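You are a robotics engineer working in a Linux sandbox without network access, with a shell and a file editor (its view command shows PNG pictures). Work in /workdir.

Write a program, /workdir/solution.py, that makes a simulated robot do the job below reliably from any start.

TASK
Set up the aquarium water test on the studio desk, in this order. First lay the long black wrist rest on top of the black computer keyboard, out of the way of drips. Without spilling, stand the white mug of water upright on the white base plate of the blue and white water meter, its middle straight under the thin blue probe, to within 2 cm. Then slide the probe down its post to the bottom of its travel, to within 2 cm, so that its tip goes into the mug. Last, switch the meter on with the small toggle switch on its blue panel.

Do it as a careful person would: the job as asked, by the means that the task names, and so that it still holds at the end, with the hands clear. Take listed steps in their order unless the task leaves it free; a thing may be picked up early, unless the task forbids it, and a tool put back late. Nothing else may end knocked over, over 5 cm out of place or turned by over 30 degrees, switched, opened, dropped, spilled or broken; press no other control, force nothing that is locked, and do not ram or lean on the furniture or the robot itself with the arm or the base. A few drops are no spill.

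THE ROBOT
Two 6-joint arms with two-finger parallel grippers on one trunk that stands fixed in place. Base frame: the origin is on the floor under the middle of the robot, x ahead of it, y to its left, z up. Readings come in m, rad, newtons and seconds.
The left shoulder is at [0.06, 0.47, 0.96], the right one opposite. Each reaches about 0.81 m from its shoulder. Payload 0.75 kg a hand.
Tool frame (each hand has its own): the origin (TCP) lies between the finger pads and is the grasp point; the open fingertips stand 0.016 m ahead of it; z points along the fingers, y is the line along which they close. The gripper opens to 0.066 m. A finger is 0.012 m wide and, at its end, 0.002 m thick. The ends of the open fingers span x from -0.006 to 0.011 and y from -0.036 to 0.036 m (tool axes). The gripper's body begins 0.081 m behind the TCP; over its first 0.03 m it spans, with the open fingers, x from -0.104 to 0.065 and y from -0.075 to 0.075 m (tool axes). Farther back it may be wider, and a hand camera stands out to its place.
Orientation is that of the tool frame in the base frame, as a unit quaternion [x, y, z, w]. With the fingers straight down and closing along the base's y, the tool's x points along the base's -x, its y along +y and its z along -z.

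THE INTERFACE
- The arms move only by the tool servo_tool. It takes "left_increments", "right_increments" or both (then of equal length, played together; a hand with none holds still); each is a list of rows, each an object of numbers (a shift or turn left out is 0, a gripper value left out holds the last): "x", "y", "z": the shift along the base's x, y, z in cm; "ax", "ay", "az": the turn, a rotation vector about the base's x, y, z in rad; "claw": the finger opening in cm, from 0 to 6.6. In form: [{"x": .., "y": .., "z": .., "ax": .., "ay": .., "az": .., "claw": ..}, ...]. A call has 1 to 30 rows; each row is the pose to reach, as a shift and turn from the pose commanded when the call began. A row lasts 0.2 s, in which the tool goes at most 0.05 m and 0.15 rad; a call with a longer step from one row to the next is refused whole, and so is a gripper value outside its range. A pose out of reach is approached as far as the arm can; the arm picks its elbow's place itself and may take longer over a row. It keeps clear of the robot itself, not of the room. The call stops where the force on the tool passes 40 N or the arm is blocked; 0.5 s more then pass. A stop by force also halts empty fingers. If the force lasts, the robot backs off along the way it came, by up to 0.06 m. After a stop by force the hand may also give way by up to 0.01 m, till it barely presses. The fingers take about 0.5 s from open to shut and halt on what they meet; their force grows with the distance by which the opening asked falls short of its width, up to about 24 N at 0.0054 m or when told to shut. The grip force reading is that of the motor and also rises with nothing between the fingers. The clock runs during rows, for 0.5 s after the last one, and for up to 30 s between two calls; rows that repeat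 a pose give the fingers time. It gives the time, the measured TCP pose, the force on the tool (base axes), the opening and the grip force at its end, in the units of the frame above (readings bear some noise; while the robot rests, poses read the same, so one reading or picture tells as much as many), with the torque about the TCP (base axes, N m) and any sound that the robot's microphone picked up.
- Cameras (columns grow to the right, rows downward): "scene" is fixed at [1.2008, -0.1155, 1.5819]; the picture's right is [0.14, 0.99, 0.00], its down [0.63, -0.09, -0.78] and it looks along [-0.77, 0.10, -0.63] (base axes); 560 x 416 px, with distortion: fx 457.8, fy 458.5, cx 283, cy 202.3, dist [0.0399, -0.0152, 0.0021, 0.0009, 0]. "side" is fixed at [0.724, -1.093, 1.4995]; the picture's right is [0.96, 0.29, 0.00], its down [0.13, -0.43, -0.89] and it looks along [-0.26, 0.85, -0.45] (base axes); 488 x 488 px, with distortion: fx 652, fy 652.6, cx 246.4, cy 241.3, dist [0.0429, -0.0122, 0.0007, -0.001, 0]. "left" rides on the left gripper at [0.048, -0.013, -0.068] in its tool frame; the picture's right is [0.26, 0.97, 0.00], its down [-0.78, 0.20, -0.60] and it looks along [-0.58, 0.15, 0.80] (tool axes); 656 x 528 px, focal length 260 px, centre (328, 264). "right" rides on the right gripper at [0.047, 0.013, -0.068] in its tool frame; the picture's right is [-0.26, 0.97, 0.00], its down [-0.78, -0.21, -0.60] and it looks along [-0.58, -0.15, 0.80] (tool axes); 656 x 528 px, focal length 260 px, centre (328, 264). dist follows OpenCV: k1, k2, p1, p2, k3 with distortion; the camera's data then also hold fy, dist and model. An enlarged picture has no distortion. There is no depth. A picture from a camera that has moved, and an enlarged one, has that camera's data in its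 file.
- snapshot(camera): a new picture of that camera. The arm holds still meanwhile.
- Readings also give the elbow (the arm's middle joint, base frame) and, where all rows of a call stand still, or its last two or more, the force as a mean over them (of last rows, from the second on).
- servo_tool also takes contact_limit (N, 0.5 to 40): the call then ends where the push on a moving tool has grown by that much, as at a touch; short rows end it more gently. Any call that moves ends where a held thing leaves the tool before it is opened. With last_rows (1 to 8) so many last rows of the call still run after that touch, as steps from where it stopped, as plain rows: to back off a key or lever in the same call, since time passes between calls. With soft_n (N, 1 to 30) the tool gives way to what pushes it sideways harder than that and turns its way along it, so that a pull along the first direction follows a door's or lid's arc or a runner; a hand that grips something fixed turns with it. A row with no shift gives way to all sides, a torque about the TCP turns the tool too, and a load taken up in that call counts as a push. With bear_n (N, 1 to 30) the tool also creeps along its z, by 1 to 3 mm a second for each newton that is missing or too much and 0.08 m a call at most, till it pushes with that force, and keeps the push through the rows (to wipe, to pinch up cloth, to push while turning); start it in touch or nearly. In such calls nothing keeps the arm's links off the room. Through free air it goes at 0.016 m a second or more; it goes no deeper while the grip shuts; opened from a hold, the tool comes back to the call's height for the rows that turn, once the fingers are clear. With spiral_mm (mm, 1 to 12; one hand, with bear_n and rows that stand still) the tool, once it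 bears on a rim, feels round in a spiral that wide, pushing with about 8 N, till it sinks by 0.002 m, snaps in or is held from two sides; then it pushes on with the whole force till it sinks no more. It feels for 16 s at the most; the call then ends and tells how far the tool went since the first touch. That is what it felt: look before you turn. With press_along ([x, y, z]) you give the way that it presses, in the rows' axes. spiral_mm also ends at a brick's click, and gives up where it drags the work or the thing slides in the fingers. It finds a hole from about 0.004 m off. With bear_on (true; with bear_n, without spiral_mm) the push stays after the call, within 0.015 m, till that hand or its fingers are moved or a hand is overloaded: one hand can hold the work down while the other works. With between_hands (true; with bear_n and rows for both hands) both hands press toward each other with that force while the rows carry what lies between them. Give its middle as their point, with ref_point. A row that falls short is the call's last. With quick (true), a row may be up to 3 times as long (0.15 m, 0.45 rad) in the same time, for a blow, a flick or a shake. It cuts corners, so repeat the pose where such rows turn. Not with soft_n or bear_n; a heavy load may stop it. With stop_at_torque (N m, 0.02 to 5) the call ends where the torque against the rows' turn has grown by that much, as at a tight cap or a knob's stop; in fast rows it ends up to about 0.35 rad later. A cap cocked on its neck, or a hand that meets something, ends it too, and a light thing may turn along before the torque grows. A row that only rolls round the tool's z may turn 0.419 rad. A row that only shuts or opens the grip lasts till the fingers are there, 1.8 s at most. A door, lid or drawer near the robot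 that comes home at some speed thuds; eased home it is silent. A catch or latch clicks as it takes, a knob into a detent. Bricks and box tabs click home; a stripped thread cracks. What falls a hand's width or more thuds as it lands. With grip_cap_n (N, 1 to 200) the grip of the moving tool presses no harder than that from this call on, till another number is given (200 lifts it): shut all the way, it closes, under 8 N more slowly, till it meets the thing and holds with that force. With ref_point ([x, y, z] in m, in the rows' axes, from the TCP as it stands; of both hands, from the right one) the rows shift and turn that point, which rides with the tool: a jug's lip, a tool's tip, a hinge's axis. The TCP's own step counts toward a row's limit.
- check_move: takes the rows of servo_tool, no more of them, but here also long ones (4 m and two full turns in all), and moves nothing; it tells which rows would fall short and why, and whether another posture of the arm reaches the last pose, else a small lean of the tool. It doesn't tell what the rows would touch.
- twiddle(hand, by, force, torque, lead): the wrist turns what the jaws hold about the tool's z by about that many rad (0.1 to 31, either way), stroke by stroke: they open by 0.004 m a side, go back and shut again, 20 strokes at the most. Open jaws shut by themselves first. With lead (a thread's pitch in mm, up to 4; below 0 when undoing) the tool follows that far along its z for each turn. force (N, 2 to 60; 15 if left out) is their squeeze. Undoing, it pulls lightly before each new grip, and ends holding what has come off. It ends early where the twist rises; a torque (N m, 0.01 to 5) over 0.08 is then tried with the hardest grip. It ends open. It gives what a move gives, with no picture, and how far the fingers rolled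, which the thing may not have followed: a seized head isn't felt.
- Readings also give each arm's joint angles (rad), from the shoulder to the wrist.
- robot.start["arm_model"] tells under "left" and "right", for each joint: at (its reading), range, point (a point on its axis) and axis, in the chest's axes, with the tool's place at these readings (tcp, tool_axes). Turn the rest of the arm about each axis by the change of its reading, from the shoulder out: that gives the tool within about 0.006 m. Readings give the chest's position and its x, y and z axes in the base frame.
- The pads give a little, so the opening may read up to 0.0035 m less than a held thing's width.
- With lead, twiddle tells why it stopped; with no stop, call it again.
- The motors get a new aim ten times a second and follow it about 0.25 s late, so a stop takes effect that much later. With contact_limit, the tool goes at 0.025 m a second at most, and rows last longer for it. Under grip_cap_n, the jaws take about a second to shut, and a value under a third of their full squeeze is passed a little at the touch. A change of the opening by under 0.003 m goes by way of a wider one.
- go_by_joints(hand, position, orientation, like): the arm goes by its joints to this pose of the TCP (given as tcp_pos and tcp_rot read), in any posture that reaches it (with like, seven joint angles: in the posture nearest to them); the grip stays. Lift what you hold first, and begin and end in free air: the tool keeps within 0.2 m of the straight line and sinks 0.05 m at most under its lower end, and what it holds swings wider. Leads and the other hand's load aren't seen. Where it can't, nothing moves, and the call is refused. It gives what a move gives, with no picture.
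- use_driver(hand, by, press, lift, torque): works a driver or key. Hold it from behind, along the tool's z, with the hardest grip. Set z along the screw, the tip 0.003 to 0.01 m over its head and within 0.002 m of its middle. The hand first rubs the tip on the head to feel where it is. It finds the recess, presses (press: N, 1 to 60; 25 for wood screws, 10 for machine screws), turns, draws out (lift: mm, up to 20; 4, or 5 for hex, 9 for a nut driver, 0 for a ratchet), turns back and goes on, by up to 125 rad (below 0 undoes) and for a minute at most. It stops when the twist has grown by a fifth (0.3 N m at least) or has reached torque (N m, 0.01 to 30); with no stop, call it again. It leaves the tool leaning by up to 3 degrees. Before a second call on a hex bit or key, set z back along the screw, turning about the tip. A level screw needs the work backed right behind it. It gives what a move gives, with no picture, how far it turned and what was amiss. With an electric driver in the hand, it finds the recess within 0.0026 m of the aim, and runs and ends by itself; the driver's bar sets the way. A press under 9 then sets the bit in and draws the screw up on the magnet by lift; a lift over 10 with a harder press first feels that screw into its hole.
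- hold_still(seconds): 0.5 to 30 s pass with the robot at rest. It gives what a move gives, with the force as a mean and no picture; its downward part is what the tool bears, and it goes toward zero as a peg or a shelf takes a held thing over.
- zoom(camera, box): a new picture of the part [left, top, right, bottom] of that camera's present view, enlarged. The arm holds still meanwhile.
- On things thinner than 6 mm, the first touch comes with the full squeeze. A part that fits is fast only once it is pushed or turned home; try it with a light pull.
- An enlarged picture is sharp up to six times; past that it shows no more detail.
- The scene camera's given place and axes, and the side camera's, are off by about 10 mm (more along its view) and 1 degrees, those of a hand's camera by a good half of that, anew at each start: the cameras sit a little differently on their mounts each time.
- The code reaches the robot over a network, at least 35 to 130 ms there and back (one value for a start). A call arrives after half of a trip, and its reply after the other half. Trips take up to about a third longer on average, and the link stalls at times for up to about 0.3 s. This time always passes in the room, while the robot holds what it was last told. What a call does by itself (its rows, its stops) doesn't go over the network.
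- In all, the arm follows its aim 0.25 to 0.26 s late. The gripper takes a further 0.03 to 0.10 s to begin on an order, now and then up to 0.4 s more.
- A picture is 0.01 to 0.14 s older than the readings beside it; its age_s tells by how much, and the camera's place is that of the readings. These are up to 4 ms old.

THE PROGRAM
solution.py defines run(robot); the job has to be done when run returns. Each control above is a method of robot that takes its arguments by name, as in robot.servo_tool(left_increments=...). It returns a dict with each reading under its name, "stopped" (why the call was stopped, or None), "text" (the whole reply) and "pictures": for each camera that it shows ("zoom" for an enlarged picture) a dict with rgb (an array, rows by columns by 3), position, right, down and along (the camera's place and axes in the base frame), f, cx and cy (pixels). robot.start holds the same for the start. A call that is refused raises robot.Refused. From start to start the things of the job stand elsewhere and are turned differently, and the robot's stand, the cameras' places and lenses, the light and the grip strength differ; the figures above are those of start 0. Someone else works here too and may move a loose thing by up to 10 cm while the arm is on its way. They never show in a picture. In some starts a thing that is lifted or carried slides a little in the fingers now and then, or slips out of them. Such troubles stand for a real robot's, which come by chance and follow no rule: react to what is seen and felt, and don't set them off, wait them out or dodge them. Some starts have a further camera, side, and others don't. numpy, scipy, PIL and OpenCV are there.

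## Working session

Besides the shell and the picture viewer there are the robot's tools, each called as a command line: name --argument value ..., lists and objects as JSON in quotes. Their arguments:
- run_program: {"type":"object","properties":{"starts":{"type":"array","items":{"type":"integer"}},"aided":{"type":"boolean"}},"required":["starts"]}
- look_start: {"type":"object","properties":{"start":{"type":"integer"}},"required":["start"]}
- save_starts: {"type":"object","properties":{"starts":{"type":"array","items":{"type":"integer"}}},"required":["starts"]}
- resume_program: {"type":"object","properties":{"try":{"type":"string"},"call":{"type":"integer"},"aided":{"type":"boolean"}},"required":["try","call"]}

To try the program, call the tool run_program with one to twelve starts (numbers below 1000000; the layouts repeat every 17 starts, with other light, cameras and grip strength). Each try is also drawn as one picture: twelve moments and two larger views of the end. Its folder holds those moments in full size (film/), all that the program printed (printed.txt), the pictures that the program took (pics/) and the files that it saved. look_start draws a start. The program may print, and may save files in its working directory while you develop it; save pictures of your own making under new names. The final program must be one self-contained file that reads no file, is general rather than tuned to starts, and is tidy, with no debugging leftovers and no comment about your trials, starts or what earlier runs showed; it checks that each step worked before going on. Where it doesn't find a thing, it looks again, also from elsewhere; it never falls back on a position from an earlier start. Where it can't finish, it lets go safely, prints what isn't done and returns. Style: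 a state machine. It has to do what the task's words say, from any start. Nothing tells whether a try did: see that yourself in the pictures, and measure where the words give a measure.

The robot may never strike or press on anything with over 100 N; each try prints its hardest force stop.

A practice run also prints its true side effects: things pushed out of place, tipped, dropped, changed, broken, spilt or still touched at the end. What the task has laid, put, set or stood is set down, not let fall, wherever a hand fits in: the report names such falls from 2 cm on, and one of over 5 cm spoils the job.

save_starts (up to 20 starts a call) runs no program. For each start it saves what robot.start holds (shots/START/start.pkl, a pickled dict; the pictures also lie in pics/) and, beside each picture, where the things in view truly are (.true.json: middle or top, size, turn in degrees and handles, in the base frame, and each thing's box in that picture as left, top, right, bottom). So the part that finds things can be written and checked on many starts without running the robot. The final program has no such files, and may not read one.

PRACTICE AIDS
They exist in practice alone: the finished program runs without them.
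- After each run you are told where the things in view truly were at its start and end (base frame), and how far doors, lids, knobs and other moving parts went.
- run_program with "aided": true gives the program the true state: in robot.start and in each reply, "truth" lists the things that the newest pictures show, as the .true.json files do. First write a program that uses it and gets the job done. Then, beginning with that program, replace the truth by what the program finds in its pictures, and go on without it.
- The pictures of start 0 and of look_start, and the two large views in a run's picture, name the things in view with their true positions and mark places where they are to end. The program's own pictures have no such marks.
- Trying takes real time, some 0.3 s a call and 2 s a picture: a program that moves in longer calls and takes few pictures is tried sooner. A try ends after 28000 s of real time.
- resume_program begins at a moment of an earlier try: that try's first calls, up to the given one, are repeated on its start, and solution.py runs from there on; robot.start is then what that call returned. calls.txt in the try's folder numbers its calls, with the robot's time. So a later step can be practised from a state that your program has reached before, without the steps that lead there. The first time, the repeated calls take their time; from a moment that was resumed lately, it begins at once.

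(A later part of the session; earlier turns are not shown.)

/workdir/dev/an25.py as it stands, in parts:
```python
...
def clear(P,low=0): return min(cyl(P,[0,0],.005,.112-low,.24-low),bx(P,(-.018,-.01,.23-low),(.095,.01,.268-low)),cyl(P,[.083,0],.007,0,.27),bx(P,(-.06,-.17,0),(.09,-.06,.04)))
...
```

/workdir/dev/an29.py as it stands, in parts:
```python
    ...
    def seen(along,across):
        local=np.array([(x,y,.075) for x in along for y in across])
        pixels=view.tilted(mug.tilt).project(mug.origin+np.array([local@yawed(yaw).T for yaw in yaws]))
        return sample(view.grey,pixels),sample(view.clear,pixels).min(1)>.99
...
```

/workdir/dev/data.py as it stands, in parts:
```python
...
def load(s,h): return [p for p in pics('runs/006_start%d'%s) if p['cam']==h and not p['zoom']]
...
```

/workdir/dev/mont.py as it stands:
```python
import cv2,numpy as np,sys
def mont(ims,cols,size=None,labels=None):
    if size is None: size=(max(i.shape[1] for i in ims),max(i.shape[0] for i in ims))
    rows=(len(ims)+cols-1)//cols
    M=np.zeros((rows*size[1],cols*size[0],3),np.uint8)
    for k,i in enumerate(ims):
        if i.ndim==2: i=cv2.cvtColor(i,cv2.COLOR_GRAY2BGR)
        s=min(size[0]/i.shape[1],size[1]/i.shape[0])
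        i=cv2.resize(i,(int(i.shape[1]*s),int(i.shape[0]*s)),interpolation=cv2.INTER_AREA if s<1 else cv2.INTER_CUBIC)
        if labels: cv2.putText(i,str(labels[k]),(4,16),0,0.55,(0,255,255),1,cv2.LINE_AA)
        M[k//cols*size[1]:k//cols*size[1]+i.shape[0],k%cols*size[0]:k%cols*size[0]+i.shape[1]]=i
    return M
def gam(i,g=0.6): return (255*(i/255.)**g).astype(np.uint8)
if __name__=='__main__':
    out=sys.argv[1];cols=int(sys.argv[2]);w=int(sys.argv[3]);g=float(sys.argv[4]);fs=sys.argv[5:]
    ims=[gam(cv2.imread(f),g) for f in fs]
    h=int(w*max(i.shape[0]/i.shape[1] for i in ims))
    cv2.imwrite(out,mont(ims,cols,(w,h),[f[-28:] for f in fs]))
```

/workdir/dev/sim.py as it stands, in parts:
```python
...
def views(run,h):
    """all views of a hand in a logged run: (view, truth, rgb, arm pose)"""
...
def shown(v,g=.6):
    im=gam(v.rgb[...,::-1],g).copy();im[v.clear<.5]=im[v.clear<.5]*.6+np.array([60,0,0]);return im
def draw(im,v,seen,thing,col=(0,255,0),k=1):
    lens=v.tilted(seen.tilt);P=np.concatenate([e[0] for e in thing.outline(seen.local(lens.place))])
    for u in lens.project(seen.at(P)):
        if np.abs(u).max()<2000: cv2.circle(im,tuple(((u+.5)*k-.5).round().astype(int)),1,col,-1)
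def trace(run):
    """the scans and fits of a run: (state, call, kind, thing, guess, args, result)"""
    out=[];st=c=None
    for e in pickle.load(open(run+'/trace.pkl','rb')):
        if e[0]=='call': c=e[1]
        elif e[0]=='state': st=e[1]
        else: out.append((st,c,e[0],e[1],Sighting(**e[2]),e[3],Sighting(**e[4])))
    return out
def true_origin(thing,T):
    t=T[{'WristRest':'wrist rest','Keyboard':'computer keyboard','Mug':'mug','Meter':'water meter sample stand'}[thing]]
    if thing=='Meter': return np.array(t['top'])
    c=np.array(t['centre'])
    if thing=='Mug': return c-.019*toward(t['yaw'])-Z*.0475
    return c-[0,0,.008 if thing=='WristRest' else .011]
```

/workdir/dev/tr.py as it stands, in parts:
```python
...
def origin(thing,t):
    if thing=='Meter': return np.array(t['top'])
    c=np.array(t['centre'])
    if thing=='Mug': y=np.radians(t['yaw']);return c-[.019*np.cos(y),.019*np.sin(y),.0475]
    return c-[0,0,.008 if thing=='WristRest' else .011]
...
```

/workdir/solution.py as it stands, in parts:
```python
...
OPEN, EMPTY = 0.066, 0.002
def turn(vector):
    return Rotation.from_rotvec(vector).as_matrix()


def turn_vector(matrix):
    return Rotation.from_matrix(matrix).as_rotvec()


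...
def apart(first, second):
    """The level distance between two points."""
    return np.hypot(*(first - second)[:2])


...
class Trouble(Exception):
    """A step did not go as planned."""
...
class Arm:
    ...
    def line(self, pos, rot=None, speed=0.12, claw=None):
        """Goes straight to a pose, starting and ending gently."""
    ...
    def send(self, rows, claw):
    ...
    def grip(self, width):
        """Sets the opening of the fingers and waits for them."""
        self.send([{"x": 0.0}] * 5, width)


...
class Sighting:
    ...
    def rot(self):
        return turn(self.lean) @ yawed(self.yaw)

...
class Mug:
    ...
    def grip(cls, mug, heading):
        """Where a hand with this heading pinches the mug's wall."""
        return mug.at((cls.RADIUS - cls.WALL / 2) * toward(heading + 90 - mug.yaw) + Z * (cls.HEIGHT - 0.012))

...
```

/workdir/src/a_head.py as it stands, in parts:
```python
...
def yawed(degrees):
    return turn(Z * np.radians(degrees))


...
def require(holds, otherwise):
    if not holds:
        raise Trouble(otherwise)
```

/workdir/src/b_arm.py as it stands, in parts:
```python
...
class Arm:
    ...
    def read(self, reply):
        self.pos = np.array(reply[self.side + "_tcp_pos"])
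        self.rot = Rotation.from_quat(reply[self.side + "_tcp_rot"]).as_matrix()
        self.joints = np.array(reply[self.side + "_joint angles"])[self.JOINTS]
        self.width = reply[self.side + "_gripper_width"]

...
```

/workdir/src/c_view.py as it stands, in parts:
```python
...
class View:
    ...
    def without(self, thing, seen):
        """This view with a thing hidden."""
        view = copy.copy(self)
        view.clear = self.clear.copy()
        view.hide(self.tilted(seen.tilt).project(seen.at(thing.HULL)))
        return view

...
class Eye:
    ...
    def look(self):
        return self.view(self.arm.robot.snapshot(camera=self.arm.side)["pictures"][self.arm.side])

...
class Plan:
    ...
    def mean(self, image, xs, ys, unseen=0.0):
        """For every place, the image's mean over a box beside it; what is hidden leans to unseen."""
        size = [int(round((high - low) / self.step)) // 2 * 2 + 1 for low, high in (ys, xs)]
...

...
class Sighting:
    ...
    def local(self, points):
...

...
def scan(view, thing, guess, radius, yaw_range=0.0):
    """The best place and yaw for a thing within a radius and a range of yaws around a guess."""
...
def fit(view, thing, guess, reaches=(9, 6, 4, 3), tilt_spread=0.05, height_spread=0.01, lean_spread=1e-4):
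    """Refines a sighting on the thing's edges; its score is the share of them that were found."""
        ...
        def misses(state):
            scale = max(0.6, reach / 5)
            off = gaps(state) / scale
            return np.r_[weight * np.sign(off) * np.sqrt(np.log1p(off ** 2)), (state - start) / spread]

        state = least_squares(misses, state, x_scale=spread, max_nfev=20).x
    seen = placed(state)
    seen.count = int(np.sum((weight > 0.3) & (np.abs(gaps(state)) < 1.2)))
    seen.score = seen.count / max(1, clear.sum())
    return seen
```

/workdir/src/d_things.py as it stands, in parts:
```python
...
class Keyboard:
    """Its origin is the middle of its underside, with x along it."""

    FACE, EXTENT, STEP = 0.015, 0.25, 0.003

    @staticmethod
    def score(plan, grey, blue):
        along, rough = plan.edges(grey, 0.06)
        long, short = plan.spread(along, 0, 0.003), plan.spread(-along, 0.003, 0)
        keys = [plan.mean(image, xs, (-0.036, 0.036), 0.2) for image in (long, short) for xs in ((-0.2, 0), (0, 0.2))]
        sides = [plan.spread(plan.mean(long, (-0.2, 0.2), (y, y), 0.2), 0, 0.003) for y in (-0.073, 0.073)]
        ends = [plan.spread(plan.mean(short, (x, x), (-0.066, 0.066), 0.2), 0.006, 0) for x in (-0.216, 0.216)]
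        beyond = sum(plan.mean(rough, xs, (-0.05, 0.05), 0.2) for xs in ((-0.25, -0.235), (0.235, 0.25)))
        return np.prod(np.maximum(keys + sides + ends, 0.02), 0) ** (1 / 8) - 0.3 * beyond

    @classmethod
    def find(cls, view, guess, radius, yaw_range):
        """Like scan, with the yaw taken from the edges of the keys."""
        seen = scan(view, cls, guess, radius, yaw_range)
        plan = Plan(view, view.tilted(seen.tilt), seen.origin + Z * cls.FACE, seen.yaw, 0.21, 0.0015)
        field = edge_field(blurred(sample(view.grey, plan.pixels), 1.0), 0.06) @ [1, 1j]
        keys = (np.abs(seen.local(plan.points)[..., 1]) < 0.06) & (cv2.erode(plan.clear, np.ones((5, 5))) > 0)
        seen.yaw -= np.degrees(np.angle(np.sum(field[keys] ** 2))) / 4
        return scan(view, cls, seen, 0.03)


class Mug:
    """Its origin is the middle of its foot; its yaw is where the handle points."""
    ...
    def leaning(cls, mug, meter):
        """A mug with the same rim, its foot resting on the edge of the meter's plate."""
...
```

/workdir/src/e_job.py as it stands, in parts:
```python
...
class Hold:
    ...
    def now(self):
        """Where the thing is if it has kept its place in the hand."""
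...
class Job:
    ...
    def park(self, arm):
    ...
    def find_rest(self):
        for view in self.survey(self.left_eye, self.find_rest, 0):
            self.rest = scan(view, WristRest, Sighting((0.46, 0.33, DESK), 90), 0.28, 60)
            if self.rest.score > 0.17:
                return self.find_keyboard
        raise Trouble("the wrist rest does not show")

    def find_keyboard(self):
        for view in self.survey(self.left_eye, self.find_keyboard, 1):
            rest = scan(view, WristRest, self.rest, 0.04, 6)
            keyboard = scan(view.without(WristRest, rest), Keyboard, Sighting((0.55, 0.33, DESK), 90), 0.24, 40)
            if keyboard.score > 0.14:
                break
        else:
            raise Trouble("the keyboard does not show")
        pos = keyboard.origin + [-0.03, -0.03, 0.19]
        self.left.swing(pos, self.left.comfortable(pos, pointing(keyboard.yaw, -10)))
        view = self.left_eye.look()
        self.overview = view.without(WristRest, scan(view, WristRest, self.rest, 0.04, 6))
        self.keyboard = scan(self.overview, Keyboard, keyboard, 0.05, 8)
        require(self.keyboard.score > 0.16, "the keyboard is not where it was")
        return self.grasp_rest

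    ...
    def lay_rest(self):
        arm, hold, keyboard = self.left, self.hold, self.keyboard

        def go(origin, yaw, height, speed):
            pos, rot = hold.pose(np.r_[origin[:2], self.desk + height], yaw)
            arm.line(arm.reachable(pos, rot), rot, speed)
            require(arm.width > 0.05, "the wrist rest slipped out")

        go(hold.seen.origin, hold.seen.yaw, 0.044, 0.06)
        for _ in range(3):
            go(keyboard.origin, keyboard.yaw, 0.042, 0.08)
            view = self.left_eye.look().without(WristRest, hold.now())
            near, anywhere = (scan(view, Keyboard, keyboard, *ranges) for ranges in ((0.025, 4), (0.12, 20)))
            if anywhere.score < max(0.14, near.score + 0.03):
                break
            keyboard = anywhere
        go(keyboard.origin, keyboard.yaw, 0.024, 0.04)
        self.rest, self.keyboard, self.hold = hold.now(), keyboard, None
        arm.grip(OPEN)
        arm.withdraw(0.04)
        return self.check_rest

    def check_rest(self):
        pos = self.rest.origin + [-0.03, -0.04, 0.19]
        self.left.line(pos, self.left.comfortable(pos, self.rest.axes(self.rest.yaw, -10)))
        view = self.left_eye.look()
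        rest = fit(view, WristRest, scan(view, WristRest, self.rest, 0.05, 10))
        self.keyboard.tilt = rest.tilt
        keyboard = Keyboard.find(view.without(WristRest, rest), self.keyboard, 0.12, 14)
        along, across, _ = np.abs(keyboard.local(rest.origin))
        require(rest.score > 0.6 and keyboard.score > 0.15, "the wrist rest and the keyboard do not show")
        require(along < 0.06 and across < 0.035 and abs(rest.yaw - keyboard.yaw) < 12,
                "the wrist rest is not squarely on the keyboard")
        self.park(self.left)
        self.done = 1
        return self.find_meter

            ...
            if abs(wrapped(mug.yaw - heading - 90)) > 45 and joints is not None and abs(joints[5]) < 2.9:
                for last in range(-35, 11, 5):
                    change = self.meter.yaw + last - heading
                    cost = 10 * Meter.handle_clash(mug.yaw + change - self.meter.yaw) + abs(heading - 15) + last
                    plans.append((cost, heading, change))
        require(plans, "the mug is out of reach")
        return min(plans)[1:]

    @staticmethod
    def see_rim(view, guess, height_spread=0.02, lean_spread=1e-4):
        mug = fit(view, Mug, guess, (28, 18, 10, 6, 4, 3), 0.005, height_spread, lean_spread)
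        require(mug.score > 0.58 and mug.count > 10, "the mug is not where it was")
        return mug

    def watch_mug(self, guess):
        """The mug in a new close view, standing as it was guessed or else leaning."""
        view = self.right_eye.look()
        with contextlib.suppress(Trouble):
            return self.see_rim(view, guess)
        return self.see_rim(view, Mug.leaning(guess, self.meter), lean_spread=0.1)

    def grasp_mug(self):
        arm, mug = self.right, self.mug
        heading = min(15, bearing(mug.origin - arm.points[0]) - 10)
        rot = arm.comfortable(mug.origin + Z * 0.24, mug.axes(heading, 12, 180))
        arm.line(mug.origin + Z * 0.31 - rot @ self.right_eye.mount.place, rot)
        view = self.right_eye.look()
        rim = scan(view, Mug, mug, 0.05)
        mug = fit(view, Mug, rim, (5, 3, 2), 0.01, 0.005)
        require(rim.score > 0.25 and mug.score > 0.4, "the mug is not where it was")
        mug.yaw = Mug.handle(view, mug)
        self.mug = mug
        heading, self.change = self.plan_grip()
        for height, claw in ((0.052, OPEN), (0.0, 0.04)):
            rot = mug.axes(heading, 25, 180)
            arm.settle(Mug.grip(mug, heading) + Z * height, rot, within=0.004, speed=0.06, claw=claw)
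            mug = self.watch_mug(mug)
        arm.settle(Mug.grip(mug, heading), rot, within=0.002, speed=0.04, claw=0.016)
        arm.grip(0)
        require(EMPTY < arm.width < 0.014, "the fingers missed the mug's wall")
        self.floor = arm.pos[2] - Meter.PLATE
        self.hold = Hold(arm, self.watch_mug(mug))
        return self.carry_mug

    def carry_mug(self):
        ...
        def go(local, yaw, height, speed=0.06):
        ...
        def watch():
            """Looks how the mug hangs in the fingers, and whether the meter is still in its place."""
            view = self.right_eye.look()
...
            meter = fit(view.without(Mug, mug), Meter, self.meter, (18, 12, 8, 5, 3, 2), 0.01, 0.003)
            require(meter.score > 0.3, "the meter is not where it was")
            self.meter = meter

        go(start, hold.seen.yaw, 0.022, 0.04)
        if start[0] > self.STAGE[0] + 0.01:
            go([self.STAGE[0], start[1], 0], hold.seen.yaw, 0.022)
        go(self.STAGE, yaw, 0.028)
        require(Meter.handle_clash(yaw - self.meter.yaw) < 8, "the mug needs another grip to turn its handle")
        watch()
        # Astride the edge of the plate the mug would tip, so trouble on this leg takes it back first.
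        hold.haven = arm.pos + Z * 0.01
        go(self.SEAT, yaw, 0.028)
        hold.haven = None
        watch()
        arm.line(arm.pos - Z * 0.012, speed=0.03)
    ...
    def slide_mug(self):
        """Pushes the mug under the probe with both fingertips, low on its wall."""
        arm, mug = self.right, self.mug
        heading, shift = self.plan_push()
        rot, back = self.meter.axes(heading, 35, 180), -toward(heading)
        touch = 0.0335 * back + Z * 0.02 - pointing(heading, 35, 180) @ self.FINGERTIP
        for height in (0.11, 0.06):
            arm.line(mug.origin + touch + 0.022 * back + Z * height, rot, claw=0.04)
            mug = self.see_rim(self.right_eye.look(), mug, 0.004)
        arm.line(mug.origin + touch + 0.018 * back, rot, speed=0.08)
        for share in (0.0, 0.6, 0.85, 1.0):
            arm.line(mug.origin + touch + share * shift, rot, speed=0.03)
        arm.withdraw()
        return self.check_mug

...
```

View /workdir/dev/m2.png

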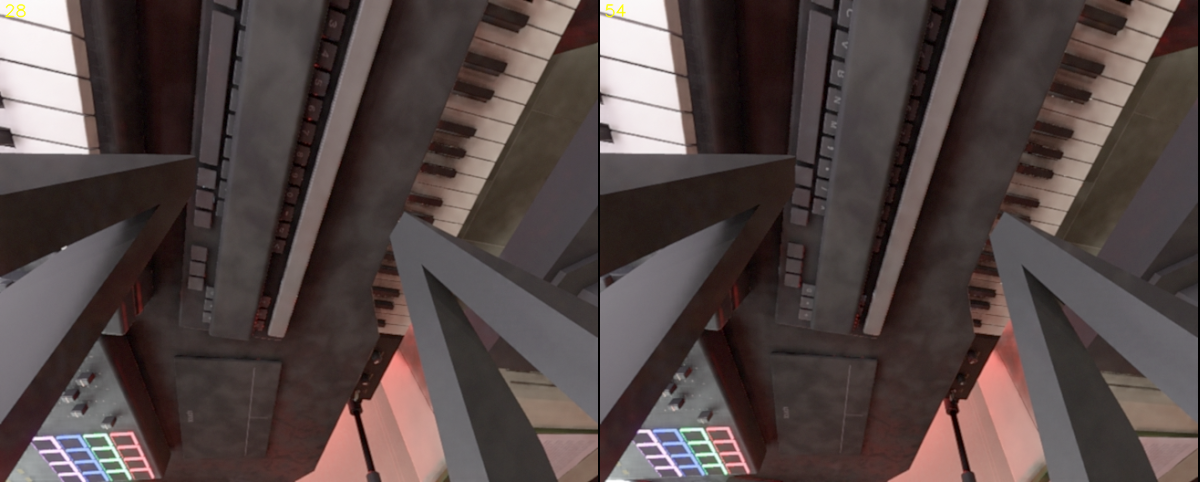

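View /workdir/dev/m1.png

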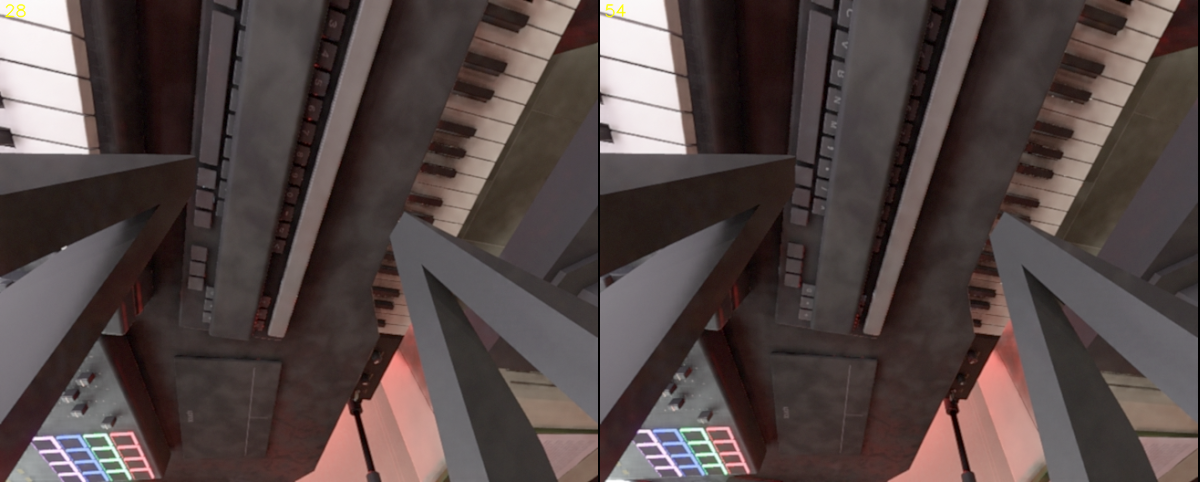

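```bash
cd /workdir && cat > dev/sh3.py <<'EOF'
"""draws guess (red) and result (green) of the last fit of a thing at given calls: run hand thing calls"""
from sim import *
run,h,name=sys.argv[1:4];calls=[int(i) for i in sys.argv[4].split(',')];V={v.call:v for v in views(run,h)};ims=[]
for c in calls:
    im=shown(V[c]);e=[t for t in trace(run) if t[1]==c and t[3]==name and t[2]=='fit']
    if e: draw(im,V[c],e[-1][4],eval(name),(0,0,255));draw(im,V[c],e[-1][6],eval(name))
    ims.append(im)
w=int(sys.argv[5]) if len(sys.argv)>5 else 600
cv2.imwrite('dev/m1.png',mont(ims,2,(w,int(w*528/656)),calls))
EOF
python3 dev/sh3.py runs/015_start103 right Mug 57,59,68,70; python3 dev/tr.py runs/015_start103 | grep -E "check_mug|slide" | cut -c1-200
```

```text
check_mug: #31 sMe 0.35 fMe 0.90/163(3,7,8) fMe 0.90/163(3,7,8) sMu 0.12 fMu 0.17/20(152,-79,21)
check_mug: #55 sMe 0.35 fMe 0.85/162(6,3,11) fMe 0.85/162(6,3,11) sMu 0.57 fMu 0.61/73(3,3,13)
slide_mug: #57 fMu 0.82/49(1,9,11) #59 fMu 0.21/8(-4,10,10)
check_mug: #66 sMe 0.29 fMe 0.72/118(-1,7,6) fMe 0.72/117(3,8,7) sMu 0.55 fMu 0.88/105(0,7,6)
slide_mug: #68 fMu 0.82/49(3,7,4) #70 fMu 0.69/24(3,8,4)
check_mug: #78 sMe 0.36 fMe 0.90/171(6,4,11) fMe 0.91/172(5,4,11) sMu 0.52 fMu 0.87/104(4,4,11)
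```

View /workdir/dev/m1.png

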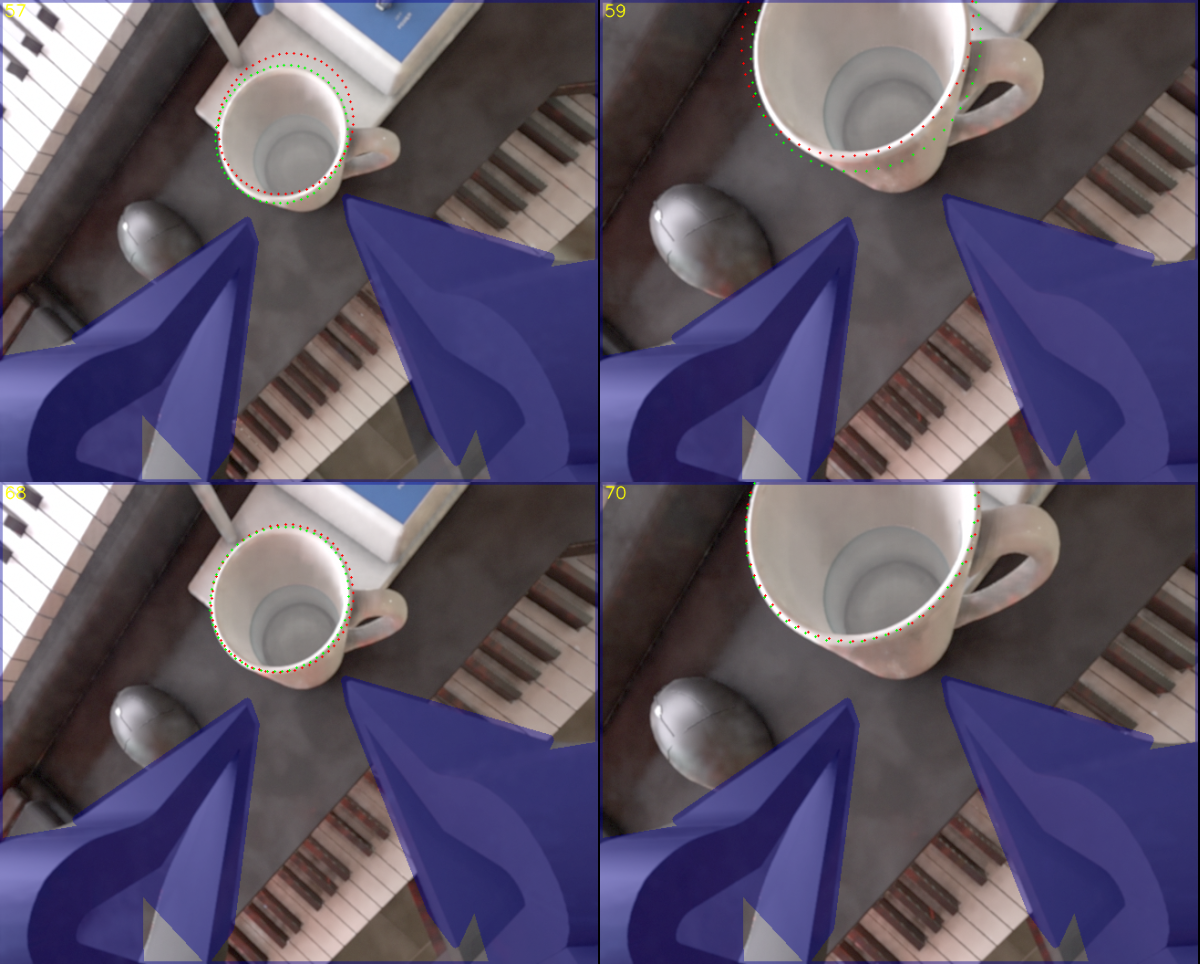

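```bash
cd /workdir && cat > dev/an50.py <<'EOF'
"""variants of see_rim on the logged close views, chained within a state"""
from sim import *
import collections
RE=(28,18,10,6,4,3);S=collections.defaultdict(list)
def var(v,g,hs,ls,ks): return max((fit(v,Mug,g,RE[k:],.005,hs,ls) for k in ks),key=lambda s:s.count)
for run in sys.argv[1:]:
    V={v.call:v for v in views(run,'right')};tr=trace(run);prev={}
    for i,(st,c,k,th,g,a,r) in enumerate(tr):
        if th=='Mug' and k=='fit' and a[0][0]==28 and (len(a)==3 or a[3]<.05):
            chain=tr[i-1][0]==st=='slide_mug' and tr[i-1][2]=='fit'
            for name,hs,ks in (('wide',a[2],(0,)),('both',a[2],(0,2)),('both+',max(a[2],.008),(0,2)),('three+',max(a[2],.008),(0,2,3))):
                f=var(V[c],prev[name] if chain else g,hs,.04 if st=='carry_mug' else 1e-4,ks)
                S[st+('2' if chain else ''),name].append((f.score,f.count,1e3*np.linalg.norm(f.origin-(prev[name] if chain else g).origin),1e3*(g.origin[2]-f.origin[2])));prev[name]=f
for k in sorted(S):
    R=np.array(S[k]);print(k,len(R),'scores',np.sort(R[:,0])[:5].round(2),'mean %.2f'%R[:,0].mean(),'counts',np.sort(R[:,1])[:3],'moved',np.sort(R[:,2])[-3:].round(),'drop',np.sort(R[:,3])[-4:].round())
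EOF
python3 dev/an50.py runs/011* runs/013* runs/015*
```

```text
('carry_mug', 'both') 48 scores [0.38 0.54 0.67 0.68 0.75] mean 0.84 counts [11. 13. 14.] moved [10. 13. 15.] drop [ 6.  8.  9. 10.]
('carry_mug', 'both+') 48 scores [0.38 0.54 0.67 0.68 0.75] mean 0.84 counts [11. 13. 14.] moved [10. 13. 15.] drop [ 6.  8.  9. 10.]
('carry_mug', 'three+') 48 scores [0.38 0.62 0.67 0.68 0.75] mean 0.85 counts [11. 13. 15.] moved [12. 13. 15.] drop [ 5.  5.  9. 10.]
('carry_mug', 'wide') 48 scores [0.38 0.5  0.67 0.68 0.7 ] mean 0.83 counts [11. 13. 14.] moved [10. 13. 15.] drop [ 7.  8.  9. 10.]
('grasp_mug', 'both') 126 scores [0.75 0.76 0.76 0.78 0.78] mean 0.89 counts [13. 19. 19.] moved [7. 7. 9.] drop [6. 6. 6. 6.]
('grasp_mug', 'both+') 126 scores [0.75 0.76 0.76 0.78 0.78] mean 0.89 counts [13. 19. 19.] moved [7. 7. 9.] drop [6. 6. 6. 6.]
('grasp_mug', 'three+') 126 scores [0.75 0.76 0.78 0.78 0.79] mean 0.89 counts [13. 19. 19.] moved [7. 7. 9.] drop [6. 6. 6. 6.]
('grasp_mug', 'wide') 126 scores [0.75 0.76 0.76 0.78 0.78] mean 0.89 counts [13. 19. 19.] moved [7. 7. 9.] drop [6. 6. 6. 6.]
('slide_mug', 'both') 19 scores [0.63 0.67 0.68 0.7  0.72] mean 0.75 counts [33. 38. 41.] moved [5. 6. 7.] drop [1. 1. 2. 2.]
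('slide_mug', 'both+') 19 scores [0.62 0.68 0.69 0.7  0.7 ] mean 0.75 counts [34. 37. 41.] moved [7. 7. 8.] drop [4. 4. 5. 6.]
('slide_mug', 'three+') 19 scores [0.62 0.68 0.69 0.7  0.72] mean 0.75 counts [34. 37. 41.] moved [7. 7. 8.] drop [4. 5. 5. 6.]
('slide_mug', 'wide') 19 scores [0.63 0.67 0.68 0.68 0.7 ] mean 0.74 counts [33. 38. 41.] moved [5. 6. 7.] drop [1. 2. 2. 2.]
('slide_mug2', 'both') 19 scores [0.35 0.57 0.58 0.6  0.61] mean 0.67 counts [13. 15. 17.] moved [3. 3. 5.] drop [2. 2. 2. 3.]
('slide_mug2', 'both+') 19 scores [0.57 0.58 0.58 0.6  0.6 ] mean 0.69 counts [15. 16. 18.] moved [3. 3. 4.] drop [4. 4. 4. 6.]
('slide_mug2', 'three+') 19 scores [0.57 0.58 0.61 0.63 0.63] mean 0.70 counts [15. 16. 19.] moved [2. 2. 3.] drop [4. 4. 4. 6.]
('slide_mug2', 'wide') 19 scores [0.21 0.56 0.58 0.58 0.61] mean 0.66 counts [ 8. 15. 17.] moved [3. 3. 6.] drop [2. 2. 3. 3.]
```

```bash
cd /workdir && cat > dev/jumps.py <<'EOF'
"""things that moved before they were gripped, and changes of a held thing's place in the hand"""
import sys,pickle,numpy as np,os
for run in sys.argv[1:]:
    if not os.path.exists(run+'/trace.pkl'): continue
    L=pickle.load(open(run+'/log.pkl','rb'));T={t['name']:np.array(t['centre']) for t in L[0][2].get('truth',[]) if 'centre' in t};o=[];st=None;free={'wrist rest':1,'mug':1}
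    for e in pickle.load(open(run+'/trace.pkl','rb')):
        if e[0]=='state':
            st=e[1]
            if st=='lay_rest': free['wrist rest']=0
            if st=='carry_mug': free['mug']=0
        elif e[0]=='call':
            for t in L[e[1]][2].get('truth',[]):
                n=t['name']
                if n.endswith(' key') or 'centre' not in t or 'probe' in n or 'switch' in n: continue
                c=np.array(t['centre'])
                if n in T and free.get(n,1) and np.linalg.norm(c-T[n])>.012: o.append('%d %s %s %s'%(e[1],st,n,(1e3*(c-T[n])).round()))
                T[n]=c
    if o: print(run,o)
EOF
python3 dev/jumps.py runs/*; python3 - <<'EOF'
import pickle
L=pickle.load(open('/workdir/runs/015_start100/log.pkl','rb'))
print(sorted({t['name'] for n,k,r in L for t in r.get('truth',[]) if not t['name'].endswith(' key')}))
EOF
```

```text
['computer keyboard', 'computer mouse', 'mug', 'water meter', 'water meter power switch', 'water meter probe', 'water meter read button', 'water meter sample stand', 'wrist rest']
```

```bash
cd /workdir && python3 - <<'EOF'
p='src/e_job.py';s=open(p).read()
a=s.index('    @staticmethod\n    def see_rim(');b=s.index('    def grasp_mug(')
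s=s[:a]+'''    def watch_mug(self, guess):
        """The mug in a new close view, standing as it was guessed or else leaning."""
        view = self.right_eye.look()
        mug = Mug.follow(view, guess)
        if mug.score < 0.6:
            mug = Mug.follow(view, Mug.leaning(guess, self.meter), lean_spread=0.1)
        require(mug.score > 0.6, "the mug is not where it was")
        return mug

'''+s[b:]
s=s.replace('''            mug = self.see_rim(view, hold.now(), lean_spread=0.04)
            require(hold.now().origin[2] - mug.origin[2] < 0.009, "the mug slides in the fingers")
''','''            mug = Mug.follow(view, hold.now(), lean_spread=0.04)
            require(mug.score > 0.45 and hold.now().origin[2] - mug.origin[2] < 0.01, "the mug slides in the fingers")
''')
s=s.replace('''            mug = self.see_rim(self.right_eye.look(), mug, 0.004)
''','''            mug = Mug.follow(self.right_eye.look(), mug, 0.008)
            require(mug.score > 0.45, "the mug is not where it was")
''')
s=s.replace("go(keyboard.origin, keyboard.yaw, 0.024, 0.04)","go(keyboard.origin, keyboard.yaw, 0.021, 0.04)")
s=s.replace("yaw, 0.028)","yaw, 0.03)")
s=s.replace('''        rest = fit(view, WristRest, scan(view, WristRest, self.rest, 0.05, 10))
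        self.keyboard.tilt''','''        rest = fit(view, WristRest, scan(view, WristRest, self.rest, 0.05, 10), height_spread=0.002)
        self.keyboard.tilt''')
s=s.replace('''        self.rest, self.keyboard, self.hold = hold.now(), keyboard, None
''','''        self.rest, self.keyboard, self.hold = hold.now(), keyboard, None
        self.rest.origin[2] = self.desk + Keyboard.KEYS
''')
s=s.replace("go(keyboard.origin, keyboard.yaw, 0.021, 0.04)","go(keyboard.origin, keyboard.yaw, Keyboard.KEYS + 0.004, 0.04)")
open(p,'w').write(s)
p='src/d_things.py';s=open(p).read()
s=s.replace('''    FACE, EXTENT, STEP = 0.015, 0.25, 0.003
''','''    KEYS = 0.017
    FACE, EXTENT, STEP = 0.015, 0.25, 0.003
''')
s=s.replace('''    @staticmethod
    def handle(view, mug):''','''    @classmethod
    def follow(cls, view, guess, height_spread=0.02, lean_spread=1e-4):
        """The best of a wide, a middling and a narrow search for the rim in a close view."""
        fits = [fit(view, cls, guess, (28, 18, 10, 6, 4, 3)[first:], 0.005, height_spread, lean_spread)
                for first in (0, 2, 3)]
        return max(fits, key=lambda seen: seen.count)

    @staticmethod
    def handle(view, mug):''')
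open(p,'w').write(s)
p='src/c_view.py';s=open(p).read()
s=s.replace("seen.score = seen.count / max(1, clear.sum())","seen.score = seen.count / max(18, clear.sum())")
open(p,'w').write(s)
EOF
cat > dev/an51.py <<'EOF'
"""check_rest on logged views with the height held"""
from sim import *
for run in sys.argv[1:]:
    V={v.call:v for v in views(run,'left')};tr=trace(run);o=[];desk=9
    for i,(st,c,k,th,g,a,r) in enumerate(tr):
        if st=='lay_rest' and tr[i-1][0]=='grasp_rest': desk=min(desk,tr[i-1][6].origin[2])
        if st=='check_rest' and k=='scan' and th=='WristRest':
            v=V[c];g.origin[2]=desk+.017;kb=tr[i+2][4]
            rest=fit(v,WristRest,scan(v,WristRest,g,.05,10),height_spread=.002);kb.tilt=rest.tilt
            kb=Keyboard.find(v.without(WristRest,rest),kb,.12,14)
            T=v.truth;d=(true_origin('WristRest',T)-true_origin('Keyboard',T))@yawed(kb.yaw)
            o.append('%.2f kb%.2f %s true %s z%+.0f'%(rest.score,kb.score,(1e3*kb.local(rest.origin)[:2]).round(),(1e3*d[:2]).round(),1e3*(rest.origin[2]-g.origin[2])))
    print(run[9:],o)
EOF
python3 dev/an51.py runs/015*
```

```text
start100 ['0.98 kb0.19 [ 8. -1.] true [2. 3.] z+1']
start101 ['0.92 kb0.20 [ 9. -4.] true [-1. -0.] z+2']
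start102 ['0.97 kb0.18 [12. -3.] true [ 6. -1.] z+0']
start103 ['0.81 kb0.13 [-103.   -4.] true [-5. -4.] z+9']
start104 ['0.84 kb0.19 [-10.  -5.] true [-5.  0.] z+0']
start105 ['0.96 kb0.18 [-10.   6.] true [-13.   4.] z+1']
start106 ['0.95 kb0.18 [-8. -7.] true [-8. -2.] z+2']
start107 ['0.95 kb0.17 [4. 3.] true [ 1. -3.] z+3']
start108 ['0.85 kb0.19 [-3. -6.] true [ 0. -3.] z-0', '0.88 kb0.19 [-7.  4.] true [-7.  2.] z+2']
start109 ['0.96 kb0.20 [ 9. -4.] true [-2.  2.] z+2']
start110 ['0.96 kb0.20 [ 8. -4.] true [ 6. -0.] z+1']
start111 ['0.97 kb0.20 [13. -7.] true [ 3. -1.] z+2']
```

```bash
cd /workdir && cat > dev/an51.py <<'EOF'
"""check_rest on logged views, by scans alone"""
from sim import *
for run in sys.argv[1:]:
    V={v.call:v for v in views(run,'left')};tr=trace(run);o=[];desk=9
    for i,(st,c,k,th,g,a,r) in enumerate(tr):
        if st=='lay_rest' and tr[i-1][0]=='grasp_rest': desk=min(desk,tr[i-1][6].origin[2])
        if st=='check_rest' and k=='scan' and th=='WristRest':
            v=V[c];g.origin[2]=desk+.017;kb=tr[i+2][4];kb.tilt=g.tilt
            rest=scan(v,WristRest,g,.05,10);f=fit(v,WristRest,rest)
            kb=Keyboard.find(v.without(WristRest,rest),kb,.12,14)
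            T=v.truth;d=(true_origin('WristRest',T)-true_origin('Keyboard',T))@yawed(kb.yaw)
            o.append('%.2f/%.2f kb%.2f %s true %s yaw %.0f'%(rest.score,f.score,kb.score,(1e3*kb.local(rest.origin)[:2]).round(),(1e3*d[:2]).round(),rest.yaw-kb.yaw))
    print(run[9:],o)
EOF
python3 dev/an51.py runs/015* runs/011*
```

```text
start100 ['0.25/0.98 kb0.19 [16. -3.] true [2. 3.] yaw -1']
start101 ['0.23/0.93 kb0.20 [-12.  -7.] true [-1. -0.] yaw 0']
start102 ['0.27/0.96 kb0.19 [21. -5.] true [ 6. -1.] yaw 1']
start103 ['0.24/0.83 kb0.18 [-30.  -5.] true [-5. -4.] yaw -0']
start104 ['0.22/0.76 kb0.20 [ 4. -8.] true [-5.  0.] yaw -2']
start105 ['0.24/0.98 kb0.18 [-10.   5.] true [-13.   4.] yaw -2']
start106 ['0.25/0.96 kb0.18 [-20.  -8.] true [-8. -2.] yaw -0']
start107 ['0.25/0.77 kb0.19 [-9. -7.] true [ 1. -3.] yaw -0']
start108 ['0.25/0.70 kb0.20 [-5. -9.] true [ 0. -3.] yaw 2', '0.21/0.88 kb0.20 [ 8. -1.] true [-7.  2.] yaw 0']
start109 ['0.27/0.96 kb0.21 [12. -4.] true [-2.  2.] yaw -0']
start110 ['0.23/0.97 kb0.20 [-30.  -7.] true [ 6. -0.] yaw -0']
start111 ['0.24/0.84 kb0.21 [-32.  -8.] true [ 3. -1.] yaw -0']
start10 ['0.22/0.95 kb0.18 [23. -5.] true [ 5. -1.] yaw 0']
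start15 ['0.28/0.84 kb0.20 [15. -7.] true [-5.  3.] yaw -2']
start17 ['0.30/1.00 kb0.20 [1. 4.] true [-1.  5.] yaw -0']
start18 ['0.20/0.94 kb0.20 [-9. -8.] true [-5.  1.] yaw 1']
start19 ['0.19/0.74 kb0.18 [-9. -6.] true [-4.  2.] yaw -2']
start21 ['0.26/0.96 kb0.18 [-30.  -5.] true [-7. -1.] yaw 0']
start22 ['0.24/0.93 kb0.18 [-30.  -5.] true [-3.  1.] yaw -1']
start24 ['0.23/0.92 kb0.19 [-28.  -6.] true [4. 1.] yaw -1']
```

```bash
cd /workdir && python3 - <<'EOF'
p='src/e_job.py';s=open(p).read()
old=s[s.index("        rest = fit(view, WristRest, scan(view, WristRest, self.rest, 0.05, 10), height_spread"):s.index('        self.park(self.left)\n        self.done = 1')]
new='''        rest = scan(view, WristRest, self.rest, 0.05, 10)
        keyboard = Keyboard.find(view.without(WristRest, rest), self.keyboard, 0.12, 14)
        along, across, _ = np.abs(keyboard.local(rest.origin))
        require(fit(view, WristRest, rest).score > 0.6 and keyboard.score > 0.15,
                "the wrist rest and the keyboard do not show")
        require(along < 0.08 and across < 0.035 and abs(rest.yaw - keyboard.yaw) < 12,
                "the wrist rest is not squarely on the keyboard")
'''
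s=s.replace(old,new)
open(p,'w').write(s)
EOF
cat > dev/exp_rest.py <<'EOF'


_Job = Job
class Job(_Job):
    """dev: lets the wrist rest fall somewhere on its way, stops after the wrist rest"""
    def find_rest(self):
        if not hasattr(self, 'drops'):
            self.rng = np.random.default_rng(int(abs(self.right.pos[0]) * 1e6) + int(abs(self.right.pos[1]) * 1e4))
            arm = self.left; line = arm.line; self.drops = 0
            def hooked(pos, rot=None, *a, **k):
                if self.hold and self.drops < 1 and apart(pos, arm.pos) > .05:
                    self.drops += 1; gap = self.rng.uniform(0.04, 0.1); f = max(0.05, 1 - gap / abs(self.keyboard.local(arm.pos)[1])); print('drop at', round(gap, 3), round(f, 2))
                    line(arm.pos + f * (pos - arm.pos), turn(f * turn_vector(rot @ arm.rot.T)) @ arm.rot, 0.08)
                    arm.send([{"x": 0.0}] * 3, OPEN); arm.grip(0); print('width', arm.width); raise Trouble('dropped')
                return line(pos, rot, *a, **k)
            arm.line = hooked
        return _Job.find_rest(self)
    def find_meter(self): return None
EOF
cat src/*.py dev/exp_rest.py dev/rec.py > solution.py; python3 -c "import solution"
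```

```text
(no output)
```

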